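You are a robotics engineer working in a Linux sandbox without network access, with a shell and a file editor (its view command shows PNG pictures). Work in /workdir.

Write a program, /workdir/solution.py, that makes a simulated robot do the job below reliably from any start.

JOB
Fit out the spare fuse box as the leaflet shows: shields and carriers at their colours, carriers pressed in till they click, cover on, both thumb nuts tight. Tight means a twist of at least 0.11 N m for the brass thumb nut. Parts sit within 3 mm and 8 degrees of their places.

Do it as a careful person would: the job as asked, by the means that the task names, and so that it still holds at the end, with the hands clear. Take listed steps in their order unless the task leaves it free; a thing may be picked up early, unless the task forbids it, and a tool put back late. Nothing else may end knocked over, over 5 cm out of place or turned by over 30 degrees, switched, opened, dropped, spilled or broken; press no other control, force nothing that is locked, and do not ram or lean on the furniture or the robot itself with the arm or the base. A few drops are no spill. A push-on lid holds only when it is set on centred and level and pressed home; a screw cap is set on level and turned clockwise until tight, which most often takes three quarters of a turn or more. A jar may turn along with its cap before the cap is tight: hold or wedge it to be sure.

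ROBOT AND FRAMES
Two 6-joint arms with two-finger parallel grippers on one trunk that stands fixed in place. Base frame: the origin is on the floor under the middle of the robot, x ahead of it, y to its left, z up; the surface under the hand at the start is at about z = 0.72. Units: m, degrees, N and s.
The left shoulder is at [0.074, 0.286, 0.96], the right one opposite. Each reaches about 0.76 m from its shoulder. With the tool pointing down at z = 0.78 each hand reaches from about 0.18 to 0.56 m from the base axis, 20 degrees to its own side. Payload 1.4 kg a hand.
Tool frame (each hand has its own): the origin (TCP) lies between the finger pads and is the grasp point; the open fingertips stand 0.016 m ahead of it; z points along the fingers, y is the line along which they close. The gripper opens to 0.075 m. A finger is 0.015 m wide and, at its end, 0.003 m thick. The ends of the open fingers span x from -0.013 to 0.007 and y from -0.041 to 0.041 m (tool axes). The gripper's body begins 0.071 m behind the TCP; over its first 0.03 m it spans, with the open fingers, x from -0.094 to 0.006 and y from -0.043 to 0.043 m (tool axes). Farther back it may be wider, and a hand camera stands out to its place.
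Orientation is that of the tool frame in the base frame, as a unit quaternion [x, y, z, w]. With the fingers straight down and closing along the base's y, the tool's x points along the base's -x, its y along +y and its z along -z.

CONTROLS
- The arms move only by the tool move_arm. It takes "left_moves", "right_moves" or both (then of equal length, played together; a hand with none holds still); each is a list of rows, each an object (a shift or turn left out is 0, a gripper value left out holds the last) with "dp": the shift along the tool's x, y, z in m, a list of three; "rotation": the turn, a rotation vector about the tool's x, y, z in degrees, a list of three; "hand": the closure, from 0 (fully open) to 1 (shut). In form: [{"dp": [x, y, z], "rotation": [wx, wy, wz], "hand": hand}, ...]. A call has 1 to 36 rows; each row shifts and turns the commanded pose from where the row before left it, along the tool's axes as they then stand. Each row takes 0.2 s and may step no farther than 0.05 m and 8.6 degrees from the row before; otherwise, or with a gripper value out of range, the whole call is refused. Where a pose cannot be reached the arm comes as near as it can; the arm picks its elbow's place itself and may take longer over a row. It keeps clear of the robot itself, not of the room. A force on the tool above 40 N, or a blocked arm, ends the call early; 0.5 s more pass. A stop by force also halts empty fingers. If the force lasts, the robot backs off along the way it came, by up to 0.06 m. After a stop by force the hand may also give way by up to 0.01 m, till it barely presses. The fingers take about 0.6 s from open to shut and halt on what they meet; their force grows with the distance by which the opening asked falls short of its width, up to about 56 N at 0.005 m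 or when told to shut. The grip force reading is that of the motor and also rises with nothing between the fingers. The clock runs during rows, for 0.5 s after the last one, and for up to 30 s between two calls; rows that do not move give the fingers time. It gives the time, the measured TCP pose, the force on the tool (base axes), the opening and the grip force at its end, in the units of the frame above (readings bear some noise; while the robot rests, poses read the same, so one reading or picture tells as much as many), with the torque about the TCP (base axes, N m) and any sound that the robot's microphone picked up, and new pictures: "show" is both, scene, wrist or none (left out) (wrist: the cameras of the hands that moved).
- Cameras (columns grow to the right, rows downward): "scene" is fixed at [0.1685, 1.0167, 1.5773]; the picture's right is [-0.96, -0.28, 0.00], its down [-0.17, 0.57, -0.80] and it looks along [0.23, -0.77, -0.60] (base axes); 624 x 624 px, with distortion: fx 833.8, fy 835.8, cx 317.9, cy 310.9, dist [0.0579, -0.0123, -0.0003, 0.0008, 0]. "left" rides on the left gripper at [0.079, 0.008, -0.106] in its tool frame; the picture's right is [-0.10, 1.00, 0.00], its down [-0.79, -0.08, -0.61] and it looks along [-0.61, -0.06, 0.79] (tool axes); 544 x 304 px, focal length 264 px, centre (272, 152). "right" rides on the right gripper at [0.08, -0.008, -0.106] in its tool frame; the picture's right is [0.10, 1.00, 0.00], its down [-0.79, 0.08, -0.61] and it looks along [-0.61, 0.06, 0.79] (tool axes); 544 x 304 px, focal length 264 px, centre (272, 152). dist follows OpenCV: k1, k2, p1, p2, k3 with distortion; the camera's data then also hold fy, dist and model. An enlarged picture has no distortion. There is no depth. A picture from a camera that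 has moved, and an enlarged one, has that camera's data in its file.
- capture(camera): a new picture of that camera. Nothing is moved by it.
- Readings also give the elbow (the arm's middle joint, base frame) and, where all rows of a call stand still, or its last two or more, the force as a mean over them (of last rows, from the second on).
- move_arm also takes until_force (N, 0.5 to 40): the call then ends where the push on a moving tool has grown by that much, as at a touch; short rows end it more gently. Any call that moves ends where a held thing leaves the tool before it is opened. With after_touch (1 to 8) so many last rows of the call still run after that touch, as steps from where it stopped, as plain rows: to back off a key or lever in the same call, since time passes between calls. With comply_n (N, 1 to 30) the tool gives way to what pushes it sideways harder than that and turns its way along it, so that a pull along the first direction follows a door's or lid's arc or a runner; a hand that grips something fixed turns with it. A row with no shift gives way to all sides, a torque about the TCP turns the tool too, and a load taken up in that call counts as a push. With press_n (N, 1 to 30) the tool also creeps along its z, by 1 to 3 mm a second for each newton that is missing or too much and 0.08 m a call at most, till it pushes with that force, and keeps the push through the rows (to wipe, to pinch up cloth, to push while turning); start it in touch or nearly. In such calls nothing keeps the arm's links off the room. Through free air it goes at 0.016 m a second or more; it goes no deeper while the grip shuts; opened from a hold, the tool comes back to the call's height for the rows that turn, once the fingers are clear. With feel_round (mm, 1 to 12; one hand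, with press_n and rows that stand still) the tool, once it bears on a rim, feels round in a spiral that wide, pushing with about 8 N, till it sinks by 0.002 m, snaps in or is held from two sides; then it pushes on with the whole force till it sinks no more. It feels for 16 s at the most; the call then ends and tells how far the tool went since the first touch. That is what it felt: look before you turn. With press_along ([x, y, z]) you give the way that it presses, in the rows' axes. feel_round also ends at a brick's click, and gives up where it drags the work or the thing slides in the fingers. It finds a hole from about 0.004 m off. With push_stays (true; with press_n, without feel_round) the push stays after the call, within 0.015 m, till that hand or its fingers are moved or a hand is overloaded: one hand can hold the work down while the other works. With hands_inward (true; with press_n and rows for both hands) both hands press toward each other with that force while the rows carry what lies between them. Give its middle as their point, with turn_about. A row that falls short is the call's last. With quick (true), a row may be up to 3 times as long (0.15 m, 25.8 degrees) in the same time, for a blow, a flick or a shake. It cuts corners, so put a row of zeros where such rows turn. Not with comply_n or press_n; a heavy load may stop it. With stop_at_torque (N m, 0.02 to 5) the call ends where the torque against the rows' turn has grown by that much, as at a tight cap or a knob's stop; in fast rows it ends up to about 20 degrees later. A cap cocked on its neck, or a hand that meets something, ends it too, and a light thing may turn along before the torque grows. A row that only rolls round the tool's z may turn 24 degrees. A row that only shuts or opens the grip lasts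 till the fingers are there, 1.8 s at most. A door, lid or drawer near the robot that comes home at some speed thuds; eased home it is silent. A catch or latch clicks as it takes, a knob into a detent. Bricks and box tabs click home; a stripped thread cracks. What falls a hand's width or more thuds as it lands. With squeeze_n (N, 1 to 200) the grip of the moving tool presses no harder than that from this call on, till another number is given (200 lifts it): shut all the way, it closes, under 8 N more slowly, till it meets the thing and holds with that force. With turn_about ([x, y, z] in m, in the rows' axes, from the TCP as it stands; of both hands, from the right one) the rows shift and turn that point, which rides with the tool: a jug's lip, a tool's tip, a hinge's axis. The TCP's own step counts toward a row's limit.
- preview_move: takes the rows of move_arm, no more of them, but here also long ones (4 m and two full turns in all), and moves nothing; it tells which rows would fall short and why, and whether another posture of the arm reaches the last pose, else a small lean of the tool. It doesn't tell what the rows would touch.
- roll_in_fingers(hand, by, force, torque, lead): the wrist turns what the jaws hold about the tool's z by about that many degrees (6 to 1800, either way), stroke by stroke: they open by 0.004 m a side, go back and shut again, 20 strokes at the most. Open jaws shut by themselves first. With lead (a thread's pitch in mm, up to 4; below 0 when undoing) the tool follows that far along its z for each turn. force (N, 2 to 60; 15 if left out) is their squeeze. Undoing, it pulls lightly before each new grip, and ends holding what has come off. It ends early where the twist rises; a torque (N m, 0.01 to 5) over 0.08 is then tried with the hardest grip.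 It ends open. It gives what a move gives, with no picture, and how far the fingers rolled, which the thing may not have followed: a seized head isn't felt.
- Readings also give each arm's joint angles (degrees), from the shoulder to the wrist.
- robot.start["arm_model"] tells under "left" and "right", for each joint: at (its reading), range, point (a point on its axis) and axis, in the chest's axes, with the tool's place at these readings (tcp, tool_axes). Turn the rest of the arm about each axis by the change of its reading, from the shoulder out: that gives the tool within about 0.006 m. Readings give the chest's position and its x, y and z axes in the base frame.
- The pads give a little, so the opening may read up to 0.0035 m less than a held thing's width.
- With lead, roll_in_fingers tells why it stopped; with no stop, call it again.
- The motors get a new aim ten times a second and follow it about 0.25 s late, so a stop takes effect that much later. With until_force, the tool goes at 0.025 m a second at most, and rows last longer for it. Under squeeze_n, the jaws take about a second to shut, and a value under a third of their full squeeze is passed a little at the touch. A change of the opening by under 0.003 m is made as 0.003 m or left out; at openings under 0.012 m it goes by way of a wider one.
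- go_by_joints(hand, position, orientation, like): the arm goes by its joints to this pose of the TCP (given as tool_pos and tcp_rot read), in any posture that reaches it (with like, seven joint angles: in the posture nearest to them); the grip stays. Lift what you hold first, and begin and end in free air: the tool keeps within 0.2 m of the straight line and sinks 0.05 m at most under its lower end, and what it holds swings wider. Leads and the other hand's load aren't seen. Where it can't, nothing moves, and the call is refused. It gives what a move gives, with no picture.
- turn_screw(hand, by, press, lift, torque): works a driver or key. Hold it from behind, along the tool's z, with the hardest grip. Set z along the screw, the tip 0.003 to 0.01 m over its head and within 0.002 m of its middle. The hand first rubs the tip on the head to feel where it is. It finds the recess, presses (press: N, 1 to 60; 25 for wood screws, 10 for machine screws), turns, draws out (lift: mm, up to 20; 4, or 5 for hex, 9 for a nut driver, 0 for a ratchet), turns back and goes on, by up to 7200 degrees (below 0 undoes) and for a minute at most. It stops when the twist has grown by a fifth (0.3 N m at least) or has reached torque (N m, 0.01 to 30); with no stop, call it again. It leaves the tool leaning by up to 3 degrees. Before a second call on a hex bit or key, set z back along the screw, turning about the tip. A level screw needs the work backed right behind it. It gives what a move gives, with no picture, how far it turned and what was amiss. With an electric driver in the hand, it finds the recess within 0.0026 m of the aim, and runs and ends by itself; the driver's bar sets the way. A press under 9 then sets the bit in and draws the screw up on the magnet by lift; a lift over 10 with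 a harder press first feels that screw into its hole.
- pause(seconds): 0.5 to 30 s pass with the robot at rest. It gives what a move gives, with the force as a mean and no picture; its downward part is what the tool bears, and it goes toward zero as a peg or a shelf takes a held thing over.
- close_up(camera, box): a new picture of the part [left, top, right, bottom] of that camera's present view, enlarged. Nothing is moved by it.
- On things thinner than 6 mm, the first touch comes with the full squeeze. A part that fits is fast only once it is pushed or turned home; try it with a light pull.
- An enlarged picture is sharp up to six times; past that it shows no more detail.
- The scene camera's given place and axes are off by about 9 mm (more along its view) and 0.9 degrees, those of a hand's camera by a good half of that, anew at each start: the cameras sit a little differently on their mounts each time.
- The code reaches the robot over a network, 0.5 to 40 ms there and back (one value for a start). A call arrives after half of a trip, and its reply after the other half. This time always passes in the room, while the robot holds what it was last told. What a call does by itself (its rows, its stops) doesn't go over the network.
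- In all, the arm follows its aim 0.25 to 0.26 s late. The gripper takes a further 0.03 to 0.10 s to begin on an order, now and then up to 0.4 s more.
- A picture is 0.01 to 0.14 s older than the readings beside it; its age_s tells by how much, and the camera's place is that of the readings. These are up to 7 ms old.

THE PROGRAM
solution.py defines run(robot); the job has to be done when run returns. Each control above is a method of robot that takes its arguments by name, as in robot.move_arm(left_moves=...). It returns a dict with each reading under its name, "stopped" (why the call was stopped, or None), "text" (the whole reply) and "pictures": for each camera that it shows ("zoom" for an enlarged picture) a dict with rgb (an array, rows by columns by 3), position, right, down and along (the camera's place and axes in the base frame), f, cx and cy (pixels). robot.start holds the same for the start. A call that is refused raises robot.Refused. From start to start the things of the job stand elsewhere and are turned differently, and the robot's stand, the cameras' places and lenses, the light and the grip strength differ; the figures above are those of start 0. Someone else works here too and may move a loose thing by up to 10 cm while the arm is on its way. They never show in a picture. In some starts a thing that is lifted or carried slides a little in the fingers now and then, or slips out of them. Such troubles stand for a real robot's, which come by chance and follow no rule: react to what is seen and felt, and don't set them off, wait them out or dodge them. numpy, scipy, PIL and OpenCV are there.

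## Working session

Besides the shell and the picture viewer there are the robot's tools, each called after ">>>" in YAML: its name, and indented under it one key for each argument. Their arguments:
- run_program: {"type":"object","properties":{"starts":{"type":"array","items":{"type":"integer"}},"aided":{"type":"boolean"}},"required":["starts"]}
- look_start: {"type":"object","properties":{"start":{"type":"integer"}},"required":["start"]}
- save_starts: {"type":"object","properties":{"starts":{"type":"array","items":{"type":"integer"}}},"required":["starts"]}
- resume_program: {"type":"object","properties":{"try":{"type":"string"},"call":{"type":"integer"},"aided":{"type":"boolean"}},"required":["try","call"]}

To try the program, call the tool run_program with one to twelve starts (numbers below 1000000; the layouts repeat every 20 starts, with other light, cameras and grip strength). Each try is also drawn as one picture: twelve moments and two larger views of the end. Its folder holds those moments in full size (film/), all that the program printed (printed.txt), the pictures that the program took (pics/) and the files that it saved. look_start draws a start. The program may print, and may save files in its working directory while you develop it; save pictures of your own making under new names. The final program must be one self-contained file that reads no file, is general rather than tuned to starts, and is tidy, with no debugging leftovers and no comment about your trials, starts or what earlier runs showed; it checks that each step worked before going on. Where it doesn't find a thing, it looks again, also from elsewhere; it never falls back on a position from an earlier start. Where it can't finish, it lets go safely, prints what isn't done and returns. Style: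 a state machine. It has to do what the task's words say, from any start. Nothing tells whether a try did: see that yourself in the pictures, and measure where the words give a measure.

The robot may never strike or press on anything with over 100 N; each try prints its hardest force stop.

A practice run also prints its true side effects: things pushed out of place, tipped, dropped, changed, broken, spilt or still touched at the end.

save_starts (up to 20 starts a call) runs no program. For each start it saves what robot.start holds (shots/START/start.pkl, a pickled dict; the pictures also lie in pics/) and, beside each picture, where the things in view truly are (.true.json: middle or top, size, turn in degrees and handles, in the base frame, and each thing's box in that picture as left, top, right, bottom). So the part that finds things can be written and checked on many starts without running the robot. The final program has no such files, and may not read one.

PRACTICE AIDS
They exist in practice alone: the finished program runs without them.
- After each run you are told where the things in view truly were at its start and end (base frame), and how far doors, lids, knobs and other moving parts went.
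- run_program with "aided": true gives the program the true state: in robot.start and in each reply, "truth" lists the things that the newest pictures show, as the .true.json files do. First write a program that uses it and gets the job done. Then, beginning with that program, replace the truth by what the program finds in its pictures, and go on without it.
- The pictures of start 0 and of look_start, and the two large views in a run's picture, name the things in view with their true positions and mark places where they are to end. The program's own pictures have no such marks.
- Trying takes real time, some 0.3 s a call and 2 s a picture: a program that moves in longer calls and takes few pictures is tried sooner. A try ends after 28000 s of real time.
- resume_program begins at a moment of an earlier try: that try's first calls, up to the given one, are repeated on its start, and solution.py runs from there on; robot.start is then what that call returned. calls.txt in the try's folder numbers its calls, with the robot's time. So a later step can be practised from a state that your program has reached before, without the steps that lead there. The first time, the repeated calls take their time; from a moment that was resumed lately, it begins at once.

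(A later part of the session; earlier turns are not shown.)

```bash
cd /workdir && cat src/h_world.py
```

```text
# ---------------------------------------------------------------- what is where

def viewing_pose(arm, point, distance, yaw=0.0, lean=0.0):
    """A tool pose whose camera shows a point above the fingertips; it leans more if it must."""
    for more in range(0, 45, 5):
        R = hand_pose((0, 0, 0), yaw, lean + more)[:3, :3]
        sight = arm.mount[:3, :3] @ unit(np.array([0, -0.25, 1]))
        T = pose(point - R @ (arm.mount[:3, 3] + distance * sight), R)
        T[2, 3] = max(T[2, 3], CLEAR + 0.04)
        if arm.room(T) > 6:
            return T
    return None


class World:
    """The base, the racks and the parts, as the hand cameras last showed them."""

    def __init__(self):
        self.base, self.racks, self.parts = None, [], []

    def solids(self, *without):
        """Everything known to be in the hands' way."""
        return ([s.moved(self.base) for s in (*BASE_SOLIDS, LEAFLET)]
                + [RACK.solid.moved(rack.T) for rack in self.racks]
                + [p.solid() for p in self.parts if p not in without])

    def hiders(self, arm, *without):
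        """What may hide an edge from this arm's camera, in the camera's frame."""
        back = inv(arm.camera)
        if arm.held is not None:
            arm.held.T = arm.tool @ arm.in_hand
        return arm.hiders() + [p.solid(0.0003).moved(back) for p in self.parts
                               if p not in without and norm(p.middle - arm.tool[:3, 3]) < 0.2]

    def over_base(self, point):
        return BASE_SOLIDS[0].depth(apply(inv(self.base), point) * (1, 1, 0) - 0.01 * Z)[0] > 0

    def look_around(self, arm):
        """Enter the loose parts that the camera shows from where it is."""
        view = arm.look()
        for new in find_parts(view, arm.camera, arm.hiders()):
            same = [p for p in self.parts if norm(p.middle - new.middle) < 0.018]
            if self.over_base(new.middle) or any(p.place or p is arm.held for p in same):
                continue
            if same and str(same[0]) == str(new) and same[0].lying == new.lying:
                same[0].T, same[0].score = new.T, max(new.score, same[0].score)
            elif not same or new.score > same[0].score - 0.05:
                self.parts = [p for p in self.parts if p not in same] + [new]
        self.find_racks(arm, view)

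    def find_racks(self, arm, view):
        """Enter the racks in which the carriers in this picture stand."""
        for part in self.parts:
            known = any(rack.solid(0.02).depth(part.T[:3, 3])[0] > 0 for rack in self.racks)
            if part.kind is CARRIER and not (part.lying or part.place or known):
                guesses = (inv(arm.camera) @ part.T @ shift(y=y) for y in (-0.07, 0, 0.07))
                fit = max((Fit([view], RACK.shape, T, spread(3, 1.5), self.hiders(arm), reach=4) for T in guesses),
                          key=lambda fit: fit.score * (fit.count > 80))
                P('   rack?', part, fit.score, fit.count)
                if fit.score > 0.6 and fit.count > 80:
                    self.racks.append(Part(RACK, 'black', arm.camera @ fit.T))

    def see_rack(self, arm, rack, views):
        """Measure a rack anew; by what pose it was off."""
        fit = Fit(views, RACK.shape, inv(arm.camera) @ rack.T, spread(4, 1), self.hiders(arm), 3, 6)
        P('   rack', f'{fit.score:.2f}', fit.count, untwist(inv(rack.T) @ arm.camera @ fit.T) / spread(1, 1))
        if fit.score < 0.45:
            raise Setback('the rack is not clearly seen')
        before, rack.T = rack.T, arm.camera @ fit.T
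        return rack.T @ inv(before)

    def survey(self, arm, point, distance=0.28, yaw=0.0):
        T = viewing_pose(arm, np.array([*point[:2], TRAY]), distance, yaw)
        if T is not None:
            arm.travel(T)
            self.look_around(arm)

    def see_again(self, arm, part, search):
        """Measure a resting part anew from where the hand is; False if it isn't there."""
        guess, hiders = inv(arm.camera) @ part.T, self.hiders(arm, part)
        view = arm.look() if part.kind is COVER else arm.look(apply(inv(arm.camera), part.middle))
        doubt = resting_doubt(part.kind, part.T)
        if self.over_base(part.middle) and part.kind is not NUT:
            doubt = spread(4, 5)
        if search < 5:
            doubt[:3] = 1.5 * MM
        fit = Fit([view], part.kind.shape, guess, doubt, hiders, 3.5 if search > 4 else 2.5, search)
        P('   see', part, f'{fit.score:.2f}', untwist(inv(guess) @ fit.T) / spread(1, 1))
        if convincing(fit):
            part.T = arm.camera @ fit.T
        return convincing(fit)

    def see_held(self, arm, view):
        """Measure how the held part sits in the fingers."""
        part, guess = arm.held, inv(arm.mount) @ arm.in_hand
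        across = np.abs(arm.in_hand[1, :3]) > 0.7
        doubt = np.r_[np.where(across, 0.7 * MM, 3 * MM), np.radians(np.where(across, 5, 1))]
        fit = Fit([view], part.kind.shape, guess, doubt, arm.hiders())
        P('   held', f'{fit.score:.2f}', untwist(inv(guess) @ fit.T) / spread(1, 1))
        if fit.score < 0.6 or fit.count < 25:
            raise Setback(f'the {part} is not seen in the fingers')
        arm.in_hand = arm.mount @ fit.T

    def base_guesses(self, arm, view, shape, hiders):
        guess = inv(arm.camera) @ self.base
        yield Fit([view], shape, guess, spread(6, 0.3), hiders, reach=6, tags=('label', 'plate')).T
        yield guess
        found = find_base(view, arm.camera, arm.hiders(), spread(15, 2))
        if found is not None:
            yield found.T

    def see_base(self, arm, views):
        """Measure the base anew, from pictures taken where the hand is; the first is the whole view."""
        cover = [p for p in self.parts if p.kind is COVER and p.place and p.place.done]
        shape, hiders, fits = COVERED if cover else BASE, self.hiders(arm, *cover), []
        for guess in self.base_guesses(arm, views[0], shape, hiders):
            fits.append(Fit(views, shape, guess, spread(6, 1), hiders, reach=3))
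            if fits[-1].score > 0.76:
                break
        fit = max(fits, key=lambda f: f.score)
        P('   base', f'{fit.score:.2f}', len(fits), fit.count, untwist(inv(self.base) @ arm.camera @ fit.T) / spread(1, 1))
        if fit.score < 0.5:
            raise Setback('the base is not clearly seen')
        moved = arm.camera @ fit.T @ inv(self.base)
        for part in self.parts:
            if part is not arm.held and self.over_base(part.middle):
                part.T = moved @ part.T
        self.base = arm.camera @ fit.T

    def sits(self, arm, part, seat, view):
        """Whether a part shows in its seat: held to the seat's level it fits as well as left free."""
        guess, hiders = inv(arm.camera) @ self.base @ seat, self.hiders(arm, part)
        level = Fit([view], part.kind.shape, guess, np.r_[spread(2, 0)[:2], 1e-4, 0.003, 0.003, 0.03], hiders, 2.5)
        free = Fit([view], part.kind.shape, guess, spread(4, 5), hiders, 3.5, 4)
        P('  sits', part, f'{level.score:.2f} {free.score:.2f}', *(untwist(inv(guess) @ f.T) / spread(1, 1) for f in (level, free)))
        return (level.score > max(0.6, free.score - 0.1) and norm((level.T - guess)[:3, 3]) < (0.0018 if part.kind is SHIELD else 0.0027)
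                and tilt_of(inv(guess) @ free.T) < 4)

    def measure(self, arm, seat):
        """The held part's pose in the frame of a seat on the base, from new pictures."""
        near = arm.look(apply(inv(arm.mount), (0, 0, 0.022)))
        self.see_held(arm, near)
        self.see_base(arm, [arm.look(), near])
        return inv(self.base @ seat) @ arm.tool @ arm.in_hand


def learn_hand(arm):
    for x, y, yaw in ((0.4, 0.36, 0), (0.42, 0.22, 20), (0.4, 0.42, -30), (0.36, 0.3, 50)):
        arm.move(hand_pose((x, arm.sign * y, 0.9), arm.sign * yaw, 10), pace=0.035)
        if arm.find_fingers():
            return
    raise Setback(f'the {arm.side} camera does not show its fingers well')


def learn_arm(arm, world):
    """Look at the base from several postures, to learn how far the readings are off."""
    views = ((0, 0.27, 0, 5), (0.05, 0.2, 0, 25), (-0.03, 0.22, -55, 5), (0.08, 0.22, -15, -5),
             (0.08, 0.22, 40, 15), (0, 0.2, -30, 30), (0.03, 0.3, 15, 15), (-0.05, 0.3, -10, 20))
    for along, distance, yaw, lean in views:
        middle = shift(0.45, 0.05, PLATE) if world.base is None else world.base
        T = viewing_pose(arm, apply(middle, (-0.02, arm.sign * along, 0)), distance, arm.sign * yaw, lean)
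        if T is None:
            continue
        arm.move(T, pace=0.035, rest=5)
        fit = find_base(arm.look(), arm.camera, arm.hiders(), spread(15, 4))
        if fit is not None:
            if world.base is None:
                world.base = levelled(arm.camera @ fit.T, PLATE)
            arm.calibrate(world.base, fit)
        if len(arm.sightings) >= 6:
            break
    if len(arm.sightings) < 3:
        raise Setback('the base is not to be seen')
```

```bash
cd /workdir && cat src/i_skills.py
```

```text
# ---------------------------------------------------------------- handling

TIGHT = 0.19            # N m over the joints' friction, well above the 0.11 asked for


def take(arm, world, part, grip):
    """Come down on a part by sight, shut the fingers on it and lift it; False if it has moved."""
    planned = part.T
    arm.travel(shift(z=0.05) @ part.T @ grip.T)
    arm.grip(grip.width + SPARE)
    for tries in range(7):
        if not world.see_again(arm, part, 4 if tries else 14):
            world.parts.remove(part)
            arm.rise(0.05 * (tries > 0))
            world.look_around(arm)
            return False
        if np.abs(untwist(inv(planned) @ part.T) / spread(14, 12)).max() > 1:
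            return False
        goal = part.T @ grip.T
        along, across, up = (turn(Z, -heading_of(goal)) @ (arm.tool - goal))[:3, 3] / MM
        P('   off', np.array([along, across, up]))
        fine = np.array([1.8 if part.kind is NUT else 3, 3.5, 0.18 * grip.depth / MM])
        if (np.abs([along, across, up]) < fine * (1 + 0.12 * tries)).all():
            break
        above = up > grip.depth / MM and (up > 25 or max(abs(along), abs(across)) > 3.5)
        arm.move(shift(z=above * (grip.depth + 0.006)) @ goal, pace=0.012)
    else:
        raise Setback(f'the fingers do not get down to the {part}')
    arm.grip(0, 25 if part.kind is SHIELD else 45)
    P('   gap', arm.gap, grip.width, arm.reply[arm.side + '_grasp_force'])
    if abs(arm.gap - grip.width + 0.001) > 0.003:
        arm.grip(grip.width + SPARE)
        raise Setback(f'the fingers missed the {part}')
    arm.held, arm.in_hand, arm.clicked = part, inv(arm.tool) @ part.T, False
    arm.in_hand[1, 3] = inv(grip.T)[1, 3]
    arm.rise(0.035, pace=0.008, free=False)
    world.see_held(arm, arm.look(None if part.kind is COVER else apply(inv(arm.mount), (0, 0, 0.022))))
    return True


def let_go(arm, spare=LET_GO):
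    arm.held.T, arm.held = arm.tool @ arm.in_hand, None
    arm.grip(arm.gap + 0.001 + spare)
    arm.rise(0.04, pace=0.012, free=False)


class Place:
    """Where a part belongs on the base."""

    def __init__(self, kind, colour, y, z, way=None):
        self.kind, self.colour, self.way, self.seat = kind, colour, way, shift(0, y * MM, z * MM)
        self.on_stud, self.done = abs(y) == STUD, False

    def __str__(self):
        return f'{self.colour} {self.kind.name}' + (f' in way {self.way + 1}' if self.way is not None else '')

    def where(self, world):
        return world.base @ self.seat

    def height(self, world, part):
        return (inv(self.where(world)) @ part.T)[2, 3]

    def bother(self, grip, side):
        """A nut is brought onto its stud well only if the camera sees it from above."""
        return self.on_stud * ((grip.lean - 5) / 10) ** 2

    def entries(self, world):
        """For each side that the part may tilt to, its poses on its way in."""
        S = self.where(world)
        if self.kind is SHIELD:
            return {side: [S @ tilted_shield(side, 0, 1)] for side in (1, -1)}
        if self.kind is CARRIER:
            return {side: [S @ tilted_carrier(side, 0, 4, 0), S] for side in (1, -1)}
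        return {0: [S]}


class Rest:
    """Where a part is left for a while, in a rack or on a level face; let go tilted, it rights itself."""

    done = False

    def __init__(self, kind, T, rack=None):
        self.kind, self.T, self.rack = kind, T, rack

    def where(self, world):
        return self.T

    def tipped(self, tilt):
        """The part's pose there when it is tilted onto one of its long edges."""
        T, box = self.T @ turn(X, tilt), corners(self.kind.lo, self.kind.hi)
        return shift(z=apply(self.T, box)[:, 2].min() - apply(T, box)[:, 2].min()) @ T

    def bother(self, grip, tilt):
        return (tilt / 22) ** 2

    def entries(self, world):
        return {tilt: [self.tipped(tilt)] for tilt in (0, 10, -10, 20, -20, 30, -30)}


def tilted_shield(side, inward, height):
    """A shield's pose over its seat, with its near corner low: so many mm inward and up."""
    corner = np.array([-24, side * 12, 0]) * MM
    return pose(corner + np.array([inward, -side * inward, height]) * MM,
                rot(Y, -4.5) @ rot(X, -side * 9)) @ pose(-corner)


def tilted_carrier(side, along, across, height):
    """A carrier's pose over its seat, with its blades' low corners so many mm from the slots' middle."""
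    return pose(np.array([along, side * across, height]) * MM,
                rot(X, -side * 12)) @ shift(0, -side * 0.00375, 0.018)


def set_shield(arm, world, place, side):
    """Put the shield's low corner into its pocket, slide it into the pocket's corner and let go."""
    corner, pushes = np.array([-24, side * 12, 0]) * MM, 0
    arm.travel(world.base @ place.seat @ tilted_shield(side, 3, 26) @ inv(arm.in_hand))
    for _ in range(10):
        E = world.measure(arm, place.seat)
        x, y, z = (apply(E, corner) - corner) * (1, -side, 1) / MM
        P('  corner', np.array([x, y, z]), np.degrees(rotvec(E[:3, :3])))
        S = world.base @ place.seat
        if z > 13 or z > 3 and min(x, y) < 0.7:
            arm.hover(S @ tilted_shield(side, 3, 9))
        elif z > 3:
            arm.lead(*[S @ tilted_shield(side, 3, height) for height in (6, -1) if height < z])
        elif max(x, y) > 0.4 and pushes < 3:
            pushes += 1
            arm.lead(S @ tilted_shield(side, -2 - pushes, -0.5))
        else:
            return let_go(arm)
    raise Setback(f'the {arm.held} does not go into its pocket')


def set_carrier(arm, world, place, side):
    """Sweep the blades' low corners into the shield's slots, then set the carrier upright."""
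    way, step = 1, 'hover'
    arm.travel(world.base @ place.seat @ tilted_carrier(side, -4.5, 1, 20) @ inv(arm.in_hand))
    for _ in range(16):
        E = world.measure(arm, place.seat)
        x, y, z = apply(E, (0, side * 0.00375, -0.018)) * (way, side, 1) / MM
        P('  blade', step, np.array([x, y, z]), np.degrees(rotvec(E[:3, :3])))
        S = world.base @ place.seat
        tilted = lambda along, across, height: S @ tilted_carrier(side, way * along, across, height)
        if step == 'upright':
            if z < -3.5:
                return
            way, step = -way, 'hover'
            arm.rise(0.008, free=False)
        if step == 'hover':
            if z > 9 or not -9 < x < -1.5:
                arm.hover(tilted(-4.5, 1, 5))
            else:
                arm.lead(tilted(min(x, -4), 1, -2.5), tilted(5, 1, -3), pace=0.0015)
                step = 'sweep'
        elif x > 3.3 and z > -1.5:
            way = -way
            arm.lead(tilted(5, 1, -3), pace=0.0015)
        else:
            arm.lead(tilted(0, 6.5, -5), S @ shift(z=0.009), S @ shift(z=0.006), pace=0.003)
            step = 'upright'
    raise Setback(f'the {arm.held} does not go into its shield')


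def press_carrier(arm):
    """Press harder and harder till the carrier clicks, then ease off."""
    since = arm.q
    for newtons in (5, 9, 13, 17, 21, 25, 29, 32, 34, 34, 34):
        arm.push(newtons, arm.in_hand[:3, 3], since)
        P('  push', newtons, 'snap' * arm.clicked)
        if arm.clicked:
            break
    for share in (0.5, 0):
        arm.push(share * newtons, arm.in_hand[:3, 3], since)


def raster(arm, point, length, pitch):
    """The ends of strokes over a point, in mm: along the arm's reach, and creeping across it."""
    out = unit((point - arm.chain.points[0])[:2])
    across = np.array([-out[1], out[0]])
    lines = (0, 0, -1, -2, -3, -2, -1, 0, 1, 2, 3, 4, 3, 2, 1, 0, -1, -2, -3, -4, -5)
    return [np.zeros(2)] + [out * length * (-1) ** k + across * pitch * n for k, n in enumerate(lines)]


def cover_pose(first, second):
    """The cover's pose with its holes so many mm off their places; the first is by the switch."""
    a, b = (np.add(off, (0, y, 41)) * MM for off, y in ((first, -STUD), (second, STUD)))
    y = unit(b - a)
    x = unit(np.cross(y, Z))
    return pose(a, np.c_[x, y, np.cross(x, y)]) @ shift(0, STUD * MM, -0.041)


def set_cover(arm, world):
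    """Lower the cover round the studs, slide one hole onto its stud and then the other.

    The cover hides the base, so it is the cover's sinking that tells when a stud is through.
    """
    def lead(first, second, pace):
        arm.lead(world.base @ cover_pose(first, second), pace=pace)
        E = inv(world.base) @ arm.tool @ arm.in_hand
        P('  holes', np.array(first), np.array(second), *[apply(E, (0, y * MM, 0.041)) / MM - (0, y, 41) for y in (-STUD, STUD)])
        return [apply(E, (0, y * MM, 0))[2] / MM for y in (-STUD, STUD)]

    arm.travel(world.base @ shift(z=0.062) @ inv(arm.in_hand))
    world.see_held(arm, arm.look())
    arm.hover(world.base @ shift(z=0.055))
    for heights in ((40, 40), (24, 30), (15, 24)):
        if max(np.subtract(lead(heights[0] * Z, heights[1] * Z, 0.005), heights)) > 6:
            raise Setback('the cover meets something on its way down')
    world.see_held(arm, arm.look())
    for x, y in raster(arm, world.base[:3, 3], 7, 1.5):
        if lead((x, y, 3), (x, y, 15), 0.0015)[0] < 8:
            break
    else:
        raise Setback('the cover does not find the first stud')
    for x in (0, 6, -6, 9, -9, 12, -12):
        if max(lead((0, 0, 1), (x, 0, 3), 0.0015)) < 8:
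            break
    else:
        raise Setback('the cover does not find the second stud')
    for x in (0, 2, -2):
        if max(lead((x, 0, -5), (x, 0, -5), 0.003)) < 2:
            break
    let_go(arm)


def set_down(arm, T):
    """Stand the held part on a level face, by leading it a little below its pose there."""
    arm.travel(shift(z=0.015) @ T @ inv(arm.in_hand))
    arm.hover(shift(z=0.008) @ T)
    arm.lead(shift(z=-0.005) @ T, pace=0.003)
    let_go(arm)


def set_in_rack(arm, world, rest, tilt):
    """Sweep a carrier's blades across a rack's top till they drop into its slots, and let go."""
    corner = np.array([0, np.sign(-tilt) * 0.00375, -0.018])
    sunk, way = -apply(inv(rest.T) @ rest.tipped(tilt), corner)[2] / MM, 1

    def at(along, height):
        return rest.T @ shift(way * along * MM, 0, (sunk + height) * MM) @ inv(rest.T) @ rest.tipped(tilt)

    arm.travel(at(-3.5, 22) @ inv(arm.in_hand))
    for _ in range(14):
        near = arm.look(apply(inv(arm.mount), (0, 0, 0.022)))
        world.see_held(arm, near)
        rest.T = world.see_rack(arm, rest.rack, [arm.look(), near]) @ rest.T
        x, _, z = apply(inv(rest.T) @ arm.tool @ arm.in_hand, corner) * (way, 1, 1) / MM
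        P('  rack', x, z, sunk)
        if z < 3 - sunk:
            return let_go(arm, 0.01)
        if z < -2.5:
            arm.lead(at(0, -sunk - 3), pace=0.003)
        elif z > 9 or z > 2.5 and not -7 < x < -1:
            arm.hover(at(-3.5, 5))
        else:
            if x > 0:
                way, x = -way, -x
            arm.lead(at(min(x, -2), -3), at(5, -4.5), pace=0.0015)
    raise Setback(f'the {arm.held} does not go into the rack')


def set_nut(arm, world, place):
    """Lower the nut onto the stud's tip, again and again, till it sinks to the thread."""
    def at(xy, height):
        return place.where(world) @ pose(np.r_[xy, height] * MM)

    arm.travel(at((0, 0), 19) @ inv(arm.in_hand))
    world.measure(arm, place.seat)
    aim = np.zeros(2)
    for hop in range(12):
        arm.hover(at(aim, 13.5))
        if hop == 0:
            world.measure(arm, place.seat)
        arm.lead(at(aim, 5.5))
        miss, z = np.split(world.measure(arm, place.seat)[:3, 3] / MM, [2])
        P('  nut', aim, miss, z)
        if z < 8.3 and norm(miss) < 3:
            return
        arm.lead(at(miss, 19), pace=0.005)
        aside = rot(Z, 130 * hop)[:2, 0] * 1.5 * (norm(miss) < 1.5)
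        aim = np.clip(0.8 * aim - 0.5 * miss + aside, -3, 3)
    raise Setback('the nut does not go onto its stud')


def strokes_for(arm, seat):
    """The grip with which a hand can be carried farthest round a stud, and its last and first heading."""
    choices = []
    for lean in (10, 15, 20, 25):
        grip = shift(z=-0.0005) @ Grip(Part(NUT, 'brass', np.eye(4)), 0, lean).T
        room = {heading: arm.room(flat(*seat[:3, 3], heading) @ grip) for heading in range(-160, 161, 10)}
        for good, run in itertools.groupby(room, lambda heading: room[heading] > 9):
            run = list(run)[-21:]
            choices.append((good * (run[-1] - run[0]), grip, run[0], run[-1]))
    return max(choices, key=lambda choice: choice[0])


def grip_on_stud(arm, world, nut, grip, heading):
    """Bring the open fingers round a nut on its stud by sight, and shut them."""
    world.see_base(arm, [arm.look()])
    if not (world.see_again(arm, nut, 4) or world.see_again(arm, nut, 9)):
        world.parts.remove(nut)
        raise Setback('the nut is not on its stud')
    seat = nut.place.where(world)
    goal = pose((*nut.T[:2, 3], seat[2, 3]), seat[:3, :3] @ rot(Z, heading - yaw_of(seat))) @ grip
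    if (arm.tool - goal)[2, 3] > 0.012:
        arm.move(shift(z=0.014) @ goal)
    for _ in range(3):
        P('   off', (inv(goal) @ arm.tool)[:3, 3] / MM, 'nut at', (inv(seat) @ nut.T)[:3, 3] / MM)
        if (np.abs(inv(goal) @ arm.tool)[:3, 3] < np.array([2.5, 2.5, 1.8]) * MM).all():
            break
        arm.move(goal)
    arm.grip(0, 40)
    if arm.gap < 0.016:
        raise Setback('the fingers missed the nut')
    arm.in_hand = inv(arm.tool) @ nut.T
    arm.in_hand[1, 3] = 0


def turn_nut(arm, world, last, step, twists):
    """Turn the gripped nut clockwise in steps, to the heading `last`; True once it is tight.

    `twists` gathers the readings so far, most of which are only the joints' friction.
    """
    axis = pose((arm.tool @ arm.in_hand)[:3, 3], world.base[:3, :3])
    grip, heading = inv(axis) @ arm.tool, heading_of(arm.tool)
    while heading > last:
        heading = max(heading - (3 if twists[-1] > np.median(twists) + 0.08 else step), last)
        if arm.room(axis @ turn(Z, heading - heading_of(axis @ grip)) @ grip) < 4:
            break
        arm.swing(shift(z=-0.002) @ axis, grip, heading)
        twists.append(arm.twist)
        if min(twists[-2:]) > np.median(twists) + TIGHT:
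            return True
    return False


def screw_down(arm, world, nut):
    """Screw a nut down its stud, stroke by stroke, till it bears the twist; the fingers end open."""
    sweep, grip, last, first = strokes_for(arm, nut.place.where(world))
    if arm.held is nut:
        turn_nut(arm, world, heading_of(arm.tool) - 50, 25, [0.05] * 5)
        let_go(arm, 0.012)
    arm.travel(flat(*nut.place.where(world)[:3, 3] + 0.022 * Z, first) @ grip)
    arm.grip(0.032)
    twists = [0.05] * 5
    for stroke in range(4000 // max(sweep, 60)):
        grip_on_stud(arm, world, nut, grip, first)
        n = len(twists)
        tight = turn_nut(arm, world, last, sweep if nut.place.height(world, nut) > 0.003 else 25, twists)
        P('  stroke', stroke, first, last, np.array(twists[n:]))
        arm.grip(0.032)
        if tight:
            return arm.rise(0.04, pace=0.012, free=False)
        arm.swing(nut.place.where(world), grip, first)
    raise Setback('the nut does not get tight')
```

```bash
cd /workdir && cat src/j_job.py
```

```text
# ---------------------------------------------------------------- the job

class Job:
    """The state machine: each state is a method that returns the next one."""

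    def __init__(self, robot):
        self.arms = self.left, self.right = Arm(robot, 'left'), Arm(robot, 'right')
        self.world = World()
        self.places = [Place(SHIELD, WAYS[way], way_y(way), 0, way) for way in (0, 1, 2, 5, 4, 3)]
        self.places += [Place(CARRIER, WAYS[way], way_y(way), 12, way) for way in (5, 4, 3, 2, 1, 0)]
        self.places += [Place(COVER, 'cream', 0, 0)]
        self.places += [Place(NUT, 'brass', side * STUD, 41) for side in (1, -1)]
        self.arm = self.part = self.place = self.plan = None
        self.goal = self.side = self.origin = None      # where the part in hand goes, and where it was
        self.setbacks = self.refits = self.searches = 0

    def run(self):
        state = self.prepare
        while state:
            try:
                P('#', state.__name__, max(a.reply['time'] for a in self.arms))
                state = state()
            except Setback as trouble:
                print(f'{state.__name__}: {trouble}')
                P('!!', trouble)
                self.setbacks += 1
                state = self.recover if self.setbacks < 8 else None

    def use(self, arm):
        """Make way for an arm."""
        if self.arm not in (None, arm):
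            self.arm.park()
        self.arm = arm
        return arm

    def prepare(self):
        for arm in self.arms:
            arm.get_in_step()
            arm.park()
        for arm in (self.right, self.left):
            learn_hand(self.use(arm))
            learn_arm(arm, self.world)
            for x in (-0.09, 0.07):
                self.world.survey(arm, self.world.base[:3, 3] + (x, arm.sign * 0.31 - 0.025, 0))
        return self.choose

    def choose(self):
        """Pick the next place in the leaflet's order, a part for it, and an arm and a grip."""
        world = self.world
        place = self.place = next((place for place in self.places if not place.done), None)
        if place is None:
            return self.finish
        parts = [p for p in world.parts if (p.kind, p.colour) == (place.kind, place.colour)
                 and not (p.place and p.place.done)]
        if not parts:
            return self.search
        parts = [p for p in parts if world.over_base(p.middle)][:1] or parts
        if place.on_stud and parts[0].place is place:
            self.part, self.goal = parts[0], place
            return self.tighten
        plan = min((self.route(part) for part in parts), key=lambda plan: plan.cost)
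        if plan.arm is None:
            raise Setback(f'no arm can bring a part for the {place}')
        self.plan, self.part, self.goal, self.side = plan, plan.part, plan.goal, plan.side
        P('==', self.part, '->', self.goal, self.plan.arm.side, round(self.plan.cost, 1), self.plan.grip.yaw, self.plan.grip.lean, self.plan.side)
        return self.pick

    def stops_for(self, part):
        """Where a part may be left on its way, to be taken on from there with a new grip."""
        world = self.world
        racks = [Rest(CARRIER, rack.T @ shift(y=y * MM), rack) for rack in world.racks for y in (0, 70, -70)]
        table = [world.base @ flat(-0.115, y * MM, TABLE - PLATE, yaw)
                 for y in (-50, 40) for yaw in (-90, -45, -135, 0, 180)]
        if part.lying and part.kind is CARRIER:
            stops = racks + [Rest(CARRIER, T @ shift(z=0.01) @ ON_SIDE) for T in table]
        elif part.lying:
            stops = [Rest(part.kind, T) for T in table]
        elif part.place or part.kind is COVER:
            stops = []
        elif part.kind is NUT:
            stops = [Place(NUT, 'brass', y, 41) for y in (-70, 70)]
        else:
            stops = [p for p in self.places if p.kind is part.kind and not p.done and p is not self.place]
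        others = [p.T for p in world.parts if p is not part]
        return [stop for stop in stops if isinstance(stop, Place)
                or all(norm((T - stop.T)[:2, 3]) > 0.05 for T in others)]

    def route(self, part):
        """The plan for a part's next move: to its place, or to a stop if that makes it easier."""
        world, solids = self.world, self.world.solids(part)
        planner = Planner(self.arms, part, solids)
        best = Plan() if part.lying else planner.plan(self.place, world)
        for stop in self.stops_for(part) if best.cost > 3.5 else ():
            left = Part(part.kind, part.colour, stop.where(world))
            extra = 6 if left.lying else 1
            plan = planner.plan(stop, world, best.cost - extra)
            if plan.arm is None:
                continue
            onward = Planner(self.arms, left, solids)
            if left.lying:
                steep = [g for g in onward.grips if g.T[2, 2] < -0.55]
                extra += min(onward.pick_cost(arm, grip) for arm in self.arms for grip in steep) / 2
            elif not part.lying:
                extra += onward.plan(self.place, world).cost / 2
            plan.cost += extra
            best = min(best, plan, key=lambda plan: plan.cost)
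        return best

    def search(self):
        """Look for a missing part, each time from elsewhere."""
        views = [(side * y, x, distance, yaw) for distance, yaw in ((0.28, 0), (0.22, 30), (0.33, -30))
                 for y in (0.31, 0.15, 0.42, 0) for x in (-0.09, 0.07) for side in (1, -1)]
        own = 1 if self.place.kind in (SHIELD, COVER) else -1
        views.sort(key=lambda view: (view[2] != 0.28, view[0] * own < 0))
        if self.searches == len(views):
            raise Setback(f'no part is seen for the {self.place}')
        y, x, distance, yaw = views[self.searches]
        self.searches += 1
        point = self.world.base[:3, 3] + (x, y - 0.025, 0)
        self.world.survey(self.use(self.left if point[1] > 0 else self.right), point, distance, yaw)
        return self.choose

    def pick(self):
        arm, world, part, plan = self.use(self.plan.arm), self.world, self.part, self.plan
        if part.kind is COVER:
            arm.travel(world.base @ shift(z=0.02) @ plan.spin @ plan.grip.T)
            world.see_base(arm, [arm.look()])
        part.misses.append((arm.side, plan.grip.yaw))
        taken = take(arm, world, part, plan.grip)
        part.misses.pop()
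        if not taken:
            return self.choose
        if isinstance(part.place, Place) and part.kind is CARRIER:
            P('  relayed')
        self.origin, part.place, self.refits, self.searches = part.T @ inv(plan.spin), None, 0, 0
        arm.in_hand = arm.in_hand @ inv(plan.spin)
        return self.fit

    def fit(self):
        """Bring the held part to its goal and leave it there."""
        arm, world, goal = self.arm, self.world, self.goal
        if isinstance(goal, Rest) and goal.rack:
            set_in_rack(arm, world, goal, self.side)
        elif isinstance(goal, Rest):
            set_down(arm, goal.tipped(self.side))
        elif goal.kind is SHIELD:
            set_shield(arm, world, goal, self.side)
        elif goal.kind is CARRIER:
            set_carrier(arm, world, goal, self.side)
            if goal is self.place:
                press_carrier(arm)
                if not arm.clicked and world.measure(arm, goal.seat)[2, 3] > 0.003:
                    raise Setback(f'the {goal} does not click')
            let_go(arm)
        elif goal.kind is COVER:
            set_cover(arm, world)
        elif goal.on_stud:
            set_nut(arm, world, goal)
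            self.part.place = goal
            return self.tighten
        else:
            arm.travel(goal.where(world) @ shift(z=0.02) @ inv(arm.in_hand))
            world.measure(arm, goal.seat)
            set_down(arm, goal.where(world))
        return self.check

    def tighten(self):
        if not self.arm.held:
            seat = self.goal.where(self.world)
            self.use(max(self.arms, key=lambda arm: strokes_for(arm, seat)[0]))
        screw_down(self.arm, self.world, self.part)
        return self.check

    def check(self):
        """Look whether the part sits where it should."""
        arm, world, part, goal = self.arm, self.world, self.part, self.goal
        if isinstance(goal, Rest):
            world.parts.remove(part)
            world.survey(arm, part.middle, 0.22)
            return self.choose
        part.place = goal
        if part.kind is COVER:
            arm.travel(viewing_pose(arm, apply(world.base, (-0.02, 0, 0)), 0.25, lean=10))
        views = [arm.look()] + [arm.look(apply(inv(arm.camera), part.middle))] * (part.kind is not COVER)
        world.see_base(arm, views)
        if part.kind is NUT:
            seated = world.see_again(arm, part, 4) and goal.height(world, part) < 0.004
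        else:
            seated = world.sits(arm, part, goal.seat, views[-1]) or part.kind is CARRIER
        if seated and goal is self.place:
            part.T, goal.done, self.setbacks = goal.where(world), True, 0
        elif not (world.see_again(arm, part, 4) or world.see_again(arm, part, 10)):
            world.parts.remove(part)
            raise Setback(f'the {part} is not where it was left')
        elif goal is self.place:
            raise Setback(f'the {goal} does not sit well')
        return self.choose

    def recover(self):
        """Get the hand clear, and go on with the part if it is still held."""
        arm, world, part = self.arm, self.world, self.arm.held
        if part is None or arm.clicked or part.place:
            arm.held = None
            arm.grip(min(arm.gap + 0.008, OPEN))
        else:
            arm.grip(0)
        arm.rise(0.035, pace=0.012, free=False)
        if not arm.in_step:
            arm.get_in_step()
        if part is None or part.place:
            return self.choose
        if arm.clicked:
            return self.check
        if arm.gap < 0.008:
            print(f'the {part} has slipped out of the fingers')
            world.parts.remove(part)
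            point, arm.held = arm.tool[:3, 3], None
            arm.grip(OPEN)
            world.survey(arm, point, 0.24)
            return self.choose
        self.refits += 1
        if self.refits == 3:
            self.goal, self.side = Rest(part.kind, self.origin), 0
        return self.fit

    def finish(self):
        self.arm.park()


def run(robot):
    Job(robot).run()
```

```bash
cd /workdir && cat src/e_arm.py
```

```text
# ---------------------------------------------------------------- the arms

JOINTS = [0, 1, 3, 4, 5, 6]             # among the seven readings
ELBOW = 2
STIFFNESS = np.radians([80, 80, 80, 10, 10, 10])        # N m a degree
DOWN = np.diag([-1.0, 1, -1])
CLEAR = 0.81            # the hands and their loads travel at this height, over the studs


class Setback(Exception):
    """A step did not go as meant; the job takes stock and tries again."""


def hand_pose(p, yaw=0.0, lean=0.0):
    """Fingers down, the camera on the robot's side at yaw 0; the hand leans to the camera's side."""
    return pose(p, rot(Z, yaw) @ rot(Y, -lean) @ DOWN)


def heading_of(T):
    return yaw_of(T @ pose(R=DOWN))


class Chain:
    """An arm's joints, as the robot's own model gives them."""

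    def __init__(self, start, side):
        model = start['arm_model'][side]
        chest = pose(start['chest position'], square(np.array(start['chest axes']).T))
        self.zero = np.array(model['at'])[JOINTS]
        self.low, self.high = np.array(model['range'])[JOINTS].T
        self.points = apply(chest, np.array(model['point'])[JOINTS])
        self.axes = unit(np.array(model['axis'])[JOINTS] @ chest[:3, :3].T)
        self.tool = chest @ pose(model['tcp'], square(np.array(model['tool_axes']).T))

    def forward(self, q):
        """The tool's pose, and its shift and turn for a degree of each joint."""
        T, axes, points = np.eye(4), [], []
        for axis, point, angle in zip(self.axes, self.points, q - self.zero):
            axes.append(T[:3, :3] @ axis)
            points.append(apply(T, point))
            R = rot(axis, angle)
            T = T @ pose(point - R @ point, R)
        T = T @ self.tool
        return T, np.radians(np.c_[np.cross(axes, T[:3, 3] - np.array(points)), axes].T)

    def inverse(self, goal, q):
        stretched = 0
        for _ in range(30):
            T, J = self.forward(q)
            miss = np.r_[goal[:3, 3] - T[:3, 3], rotvec(goal[:3, :3] @ T[:3, :3].T)]
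            if np.abs(miss).max() < 2e-6:
                return q
            step = np.linalg.solve(J.T @ J + 1e-10 * np.eye(6), J.T @ miss)
            q = q + step * min(1, 25 / np.abs(step).max())
            stretched += q[ELBOW] < 18
            if stretched == 4:
                break
            q[ELBOW] = max(q[ELBOW], 18)
        return None

    def room(self, q):
        """Degrees to the nearest limit; a nearly straight elbow counts as one."""
        return min((q - self.low).min(), (self.high - q).min(), (q[ELBOW] - 24) / 2)


class Lag:
    """How many degrees the joints come to rest short of their aims, learnt by a Kalman filter.

    It learns each joint's friction and sag, and by what twist the robot's aim differs from ours.
    """

    FRICTION = np.array([0.33, 0.34, 0.56, 0.7, 0.58, 0.58])
    LOAD = np.array([0, 140, 80, 0, 0, 0])
    NOISE = np.array([0.12, 0.2, 0.28, 0.25, 0.15, 0.16])
    DRIFT = np.array([0.04, 0.08, 0.12, 0.12, 0.04, 0.04])

    def __init__(self, chain):
        self.chain, self.x = chain, np.zeros(18)
        self.cov = np.diag(np.r_[[0.08] * 6, [0.15] * 6, [0] * 6] ** 2)

    def forget_aim(self):
        self.x[12:], self.cov[12:], self.cov[:, 12:] = 0, 0, 0
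        self.cov[12:, 12:] = np.diag(spread(0.7, 0.1) ** 2)

    def model(self, q, way):
        T, J = self.chain.forward(q)
        H = np.c_[np.diag(way), np.eye(6), np.linalg.solve(J, lever(T[:3, 3] - (0.4, 0, 0.85)))]
        return way * (self.FRICTION - self.LOAD * J[2]) + H @ self.x, H

    def learn(self, path, aim, q):
        """Take in where the joints came to rest at the end of a path through free air."""
        way = np.sign(path[-1] - path[-2])
        steady = np.cumprod(way * np.diff(path, axis=0)[::-1] >= 0, axis=0)
        run = (way * steady * np.diff(path, axis=0)[::-1]).sum(0)
        lag, H = self.model(q, way)
        miss = aim - q - lag
        self.cov[6:12, 6:12] += np.diag(self.DRIFT ** 2) * (min(np.ptp(path, axis=0).max() / 30, 1) + 0.02)
        k = run > 0.3
        doubt = H[k] @ self.cov @ H[k].T + np.diag(self.NOISE[k] ** 2)
        if k.any() and miss[k] @ np.linalg.solve(doubt, miss[k]) < 60:
            gain = self.cov @ H[k].T @ np.linalg.inv(doubt)
            self.x, self.cov = self.x + gain @ miss[k], self.cov - gain @ H[k] @ self.cov


class Arm:
    """One arm with its hand and camera. Poses are true ones, as far as the camera has taught.

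    The joints are springs with friction, so each is aimed past its goal by its lag, and is
    aimed at where it stands when it is to stay.
    """

    def __init__(self, robot, side):
        self.robot, self.side, self.sign = robot, side, 1 if side == 'left' else -1
        self.chain = Chain(robot.start, side)
        self.stand, self.offsets, self.lag = np.zeros(3), np.zeros(6), Lag(self.chain)
        self.sightings, self.wide = [], View(robot.start['pictures'][side])
        self.held, self.in_hand = None, None        # a part, and its pose in the tool's frame
        self.clicked = False
        self.read(robot.start)
        self.lose_step()
        picture = robot.start['pictures'][side]
        axes = np.array([picture[k] for k in ('right', 'down', 'along')]).T
        self.mount = inv(self.tool) @ pose(picture['position'], square(axes))
        self.finger_mount, self.mount_cov = self.mount, np.diag(spread(4, 0.4) ** 2)

    # -- where it is

    def read(self, reply):
        self.reply = reply
        q = np.array(reply[self.side + '_joint angles'])[JOINTS]
        T, J = self.chain.forward(q)
        J, miss = J[:3], np.array(reply[self.side + '_tool_pos']) - T[:3, 3]
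        self.q = q + J.T @ np.linalg.solve(J @ J.T + 1e-6 * np.eye(3), miss)
        self.gap = reply[self.side + '_finger_gap']
        self.clicked |= any(line.startswith('heard') and 'snap' in line for line in reply['text'].splitlines())
        self.twist = reply[self.side + '_moment'][2]

    def forward(self, q):
        T, J = self.chain.forward(q + self.offsets)
        return pose(self.stand) @ T, J

    def inverse(self, T, near=None):
        """The readings at which the tool is at T, or None."""
        if near is None:
            out = T[:3, 3] - self.chain.points[0]
            heading = np.degrees(np.arctan2(out[1], out[0]))
            roll = wrap(heading - heading_of(T))
            near = np.array([-self.sign * heading, 45, 70, 55, 90, -self.sign * roll])
        q = self.chain.inverse(pose(-self.stand) @ T, near + self.offsets)
        return None if q is None else q - self.offsets

    def room(self, *poses):
        """The least joint room at these tool poses; below 0 if one is out of reach."""
        qs = (self.inverse(T) for T in poses)
        return min(-9 if q is None else self.chain.room(q) for q in qs)

    @property
    def tool(self):
        return self.forward(self.q)[0]

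    @property
    def camera(self):
        return self.tool @ self.mount

    # -- moving

    def send(self, aims, rest=0, **options):
        """Aim the joints at each of these angles in turn, then wait `rest` rows.

        The robot rounds each row, so what is rounded off is made up for in the next one.
        """
        rows = []
        for aim in aims:
            whole = untwist(inv(self.aimed) @ self.chain.forward(aim)[0])
            n = int(max(norm(whole[:3]) / 0.04, np.degrees(norm(whole[3:])) / (20 if options.get('quick') else 8))) + 1
            for q in np.linspace(self.aim, aim, n + 1)[1:]:
                step = untwist(inv(self.aimed) @ self.chain.forward(q)[0])
                dp, rotation = step[:3].round(4), np.degrees(step[3:]).round(2)
                rows.append({'dp': dp.tolist(), 'rotation': rotation.tolist()})
                self.aimed = self.aimed @ twist(np.r_[dp, np.radians(rotation)])
            self.aim = np.array(aim)
        rows += [{}] * rest
        for k in range(0, len(rows), 36):
            self.play(rows[k:k + 36], **options)

    def lose_step(self):
        """The robot has changed its aim; till it is known again, take it to be where the tool is."""
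        self.aim, self.aimed, self.in_step = self.q.copy(), self.chain.forward(self.q)[0], False

    def play(self, rows, **options):
        self.read(self.robot.move_arm(**{self.side + '_moves': rows}, **options))
        if self.reply['stopped']:
            self.lose_step()
            raise Setback(self.reply['stopped'])

    def led(self, path):
        """The aims that draw the joints along a path against their friction."""
        stays = np.abs(path - self.q).max(0) < 0.1
        way, aims = np.zeros(6), []
        for q, step in zip(path[1:], np.diff(path, axis=0)):
            way = np.where(stays | (np.abs(step) < 0.01), way, np.sign(step))
            if not aims:
                aims.append(self.q + self.lag.model(self.q, 0.8 * way)[0])
            aims.append(np.where(stays, self.q, q) + self.lag.model(q, way)[0])
        return aims

    def path_to(self, goal, pace, start):
        """Joint angles along a straight line to a tool pose, `pace` m apart."""
        here = self.forward(start)[0]
        close = norm(untwist(inv(here) @ goal)[3:]) < 0.5
        end = self.inverse(goal, start if close else None)
        if end is None or self.chain.room(end) < 1.5:
            raise Setback(f'the {self.side} hand does not reach there')
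        n = int(max(norm(goal[:3, 3] - here[:3, 3]), np.abs(end - start).max() * 0.005) / pace) + 1
        path = []
        for s in np.arange(1, n + 1) / n:
            q = start + s * (end - start)
            T = pose(here[:3, 3] + s * (goal - here)[:3, 3], self.forward(q)[0][:3, :3])
            on_line = self.inverse(T, q)
            path.append(q if on_line is None or self.chain.room(on_line) < 1.5 else on_line)
        return path

    def move(self, *goals, pace=0.025, rest=3, free=True):
        """Go straight to each tool pose in turn; `free` if nothing is touched on the way."""
        path = [self.q]
        for goal in goals:
            path += self.path_to(goal, pace, path[-1])
        path = np.array(path)
        self.send(self.led(path), rest)
        if free and rest:
            self.lag.learn(path, self.aim, self.q)

    def rise(self, by, **options):
        """Go straight up, or as nearly so as the joints allow."""
        goal = shift(z=by) @ self.tool
        if self.room(goal) > 1.5:
            return self.move(goal, **options)
        J = self.forward(self.q)[1] * np.array([1, 1, 1, 0.05, 0.05, 0.05])[:, None]
        step = np.linalg.solve(J.T @ J + 1e-7 * np.eye(6), J[2] * by)
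        end = np.clip(self.q + step, self.chain.low + 2, self.chain.high - 2)
        self.send(self.led(np.linspace(self.q, end, 5)), rest=3)

    def travel(self, goal):
        """Go up, over and down to a tool pose."""
        ends = [T.copy() for T in (self.tool, goal)]
        points = hand_points(round(self.gap / MM))
        if self.held:
            points = np.r_[points, apply(self.in_hand, self.held.kind.shape.P)]
        for T in ends:
            T[2, 3] += max(0, CLEAR - apply(T, points)[:, 2].min())
        if np.abs(untwist(inv(self.tool) @ goal) / spread(40, 15)).max() < 1:
            ends = []
        elif self.room(ends[0]) < 1.5:
            self.rise((ends.pop(0) - self.tool)[2, 3])
        self.move(*ends, goal, pace=0.03, rest=4)

    def park(self):
        self.travel(hand_pose((0.3, self.sign * 0.44, 0.95)))

    def hover(self, place):
        """Bring the held part to a pose in free air."""
        self.move(place @ inv(self.in_hand), pace=0.012)

    def lead(self, *places, pace=0.002, rest=2):
        """Lead the held part through these poses; the soft joints give way where it touches."""
        self.move(*(T @ inv(self.in_hand) for T in places), pace=pace, rest=rest, free=False)

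    def bend(self, newtons, point, q):
        """How far past `q` the joints are aimed so that a point of the tool presses straight down."""
        T, J = self.forward(q)
        rate = J[2] + np.cross(J[3:].T, T[:3, :3] @ point)[:, 2]
        return self.lag.model(q, np.zeros(6))[0] - newtons * np.degrees(rate) / STIFFNESS

    def push(self, newtons, point, since):
        self.send(np.linspace(self.aim, self.q + self.bend(newtons, point, since), 5)[1:], rest=3)

    def swing(self, axis, grip, heading):
        """Carry the hand round the z axis of a frame to a heading; `grip` is its pose in that frame."""
        start, path = heading_of(self.tool), [self.q]
        for angle in np.linspace(start, heading, int(abs(heading - start) / 13) + 2)[1:]:
            path.append(self.inverse(axis @ turn(Z, angle - heading_of(axis @ grip)) @ grip, path[-1]))
            if path[-1] is None or self.chain.room(path[-1]) < 1.5:
                raise Setback(f'the {self.side} hand does not get round')
        self.send(self.led(np.array(path)), rest=1, quick=True)

    def get_in_step(self):
        """In free air, make the robot's own aim known again, after a call that has changed it."""
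        self.lose_step()
        self.read(self.robot.go_by_joints(
            hand=self.side, position=self.aimed[:3, 3].tolist(), like=np.insert(self.q, 2, 0).tolist(),
            orientation=Rotation.from_matrix(self.aimed[:3, :3]).as_quat().tolist()))
        self.in_step = not self.reply['stopped']
        self.lag.forget_aim()

    def grip(self, gap, squeeze=None):
        """Open the fingers to a gap; at 0 they shut on what is there."""
        options = {} if squeeze is None else {'squeeze_n': squeeze}
        self.play([{'hand': float(np.clip(1 - gap / OPEN, 0, 1))}, {}, {}], **options)

    # -- seeing

    def look(self, around=None, zoom=2):
        """A picture, or an enlarged one around a point in the camera's frame."""
        if around is None:
            return View(self.robot.capture(camera=self.side)['pictures'][self.side])
        size = np.array([self.wide.width, self.wide.height])
        part = size // 16 * round(16 / zoom)
        corner = np.clip(self.wide.project(np.asarray(around)) - part / 2, 0, size - part).astype(int)
        box = np.r_[corner, corner + part].tolist()
        return View(self.robot.close_up(camera=self.side, box=box)['pictures']['zoom'])

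    def hiders(self):
        """The hand's own parts in the camera's frame."""
        return [s.moved(inv(self.mount), 0.5 * MM) for s in hand_solids(self.gap)]

    def find_fingers(self):
        """Learn how the camera sits on the hand from the outline of the open fingers."""
        guess, shape = inv(self.mount), fingers_shape(self.gap)
        view = self.look(apply(guess, (0.006, 0, -0.015)), 2)
        ray = unit(apply(guess, FINGERTIP))
        fits = [Fit([view], shape, guess, spread(4, 0.4), search=12, start=pose(ray * k * MM) @ guess)
                for k in range(-14, 15, 2)]
        best = max(fits, key=lambda fit: fit.score)
        if best.score < 0.55:
            return False
        self.mount = self.finger_mount = inv(best.T)
        self.mount_cov = best.cov + np.diag(spread(0.3, 0.25) ** 2)
        return True

    def calibrate(self, base, fit):
        """Learn the joints' errors from one more sight of the base, which stands at `base`."""
        seen = base @ inv(fit.T)
        carry = np.kron(np.eye(2), base[:3, :3]) @ lever(inv(fit.T)[:3, 3])
        cov = 4 * carry @ fit.cov @ carry.T + np.diag(spread(0.7, 0.15) ** 2)
        self.sightings.append((self.q, seen, np.linalg.inv(cov)))
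        prior = np.zeros((14, 14))
        prior[:8, :8] = np.diag(np.array([0.02, 0.02, 3, 1, 1, 3, 2, 3]) ** -2.0)
        prior[8:, 8:] = np.linalg.inv(self.mount_cov)
        x = np.r_[self.stand[:2], self.offsets, untwist(self.mount @ inv(self.finger_mount))]
        for _ in range(3):
            H, g = prior.copy(), -prior @ x
            for q, seen, weight in self.sightings:
                tool, joints = self.forward(q)
                camera = tool @ self.mount
                carry = lever((camera - tool)[:3, 3])
                J = np.c_[np.eye(6)[:, :2], carry @ joints, carry @ np.kron(np.eye(2), tool[:3, :3])]
                miss = np.r_[(seen - camera)[:3, 3], rotvec(seen[:3, :3] @ camera[:3, :3].T)]
                trust = 1 / (1 + miss @ weight @ miss / 30) if len(self.sightings) > 5 else 1
                H, g = H + trust * J.T @ weight @ J, g + trust * J.T @ weight @ miss
            x = x + np.linalg.solve(H, g)
            self.stand, self.offsets = np.r_[x[:2], 0], x[2:8]
            self.mount = twist(x[8:]) @ self.finger_mount
```

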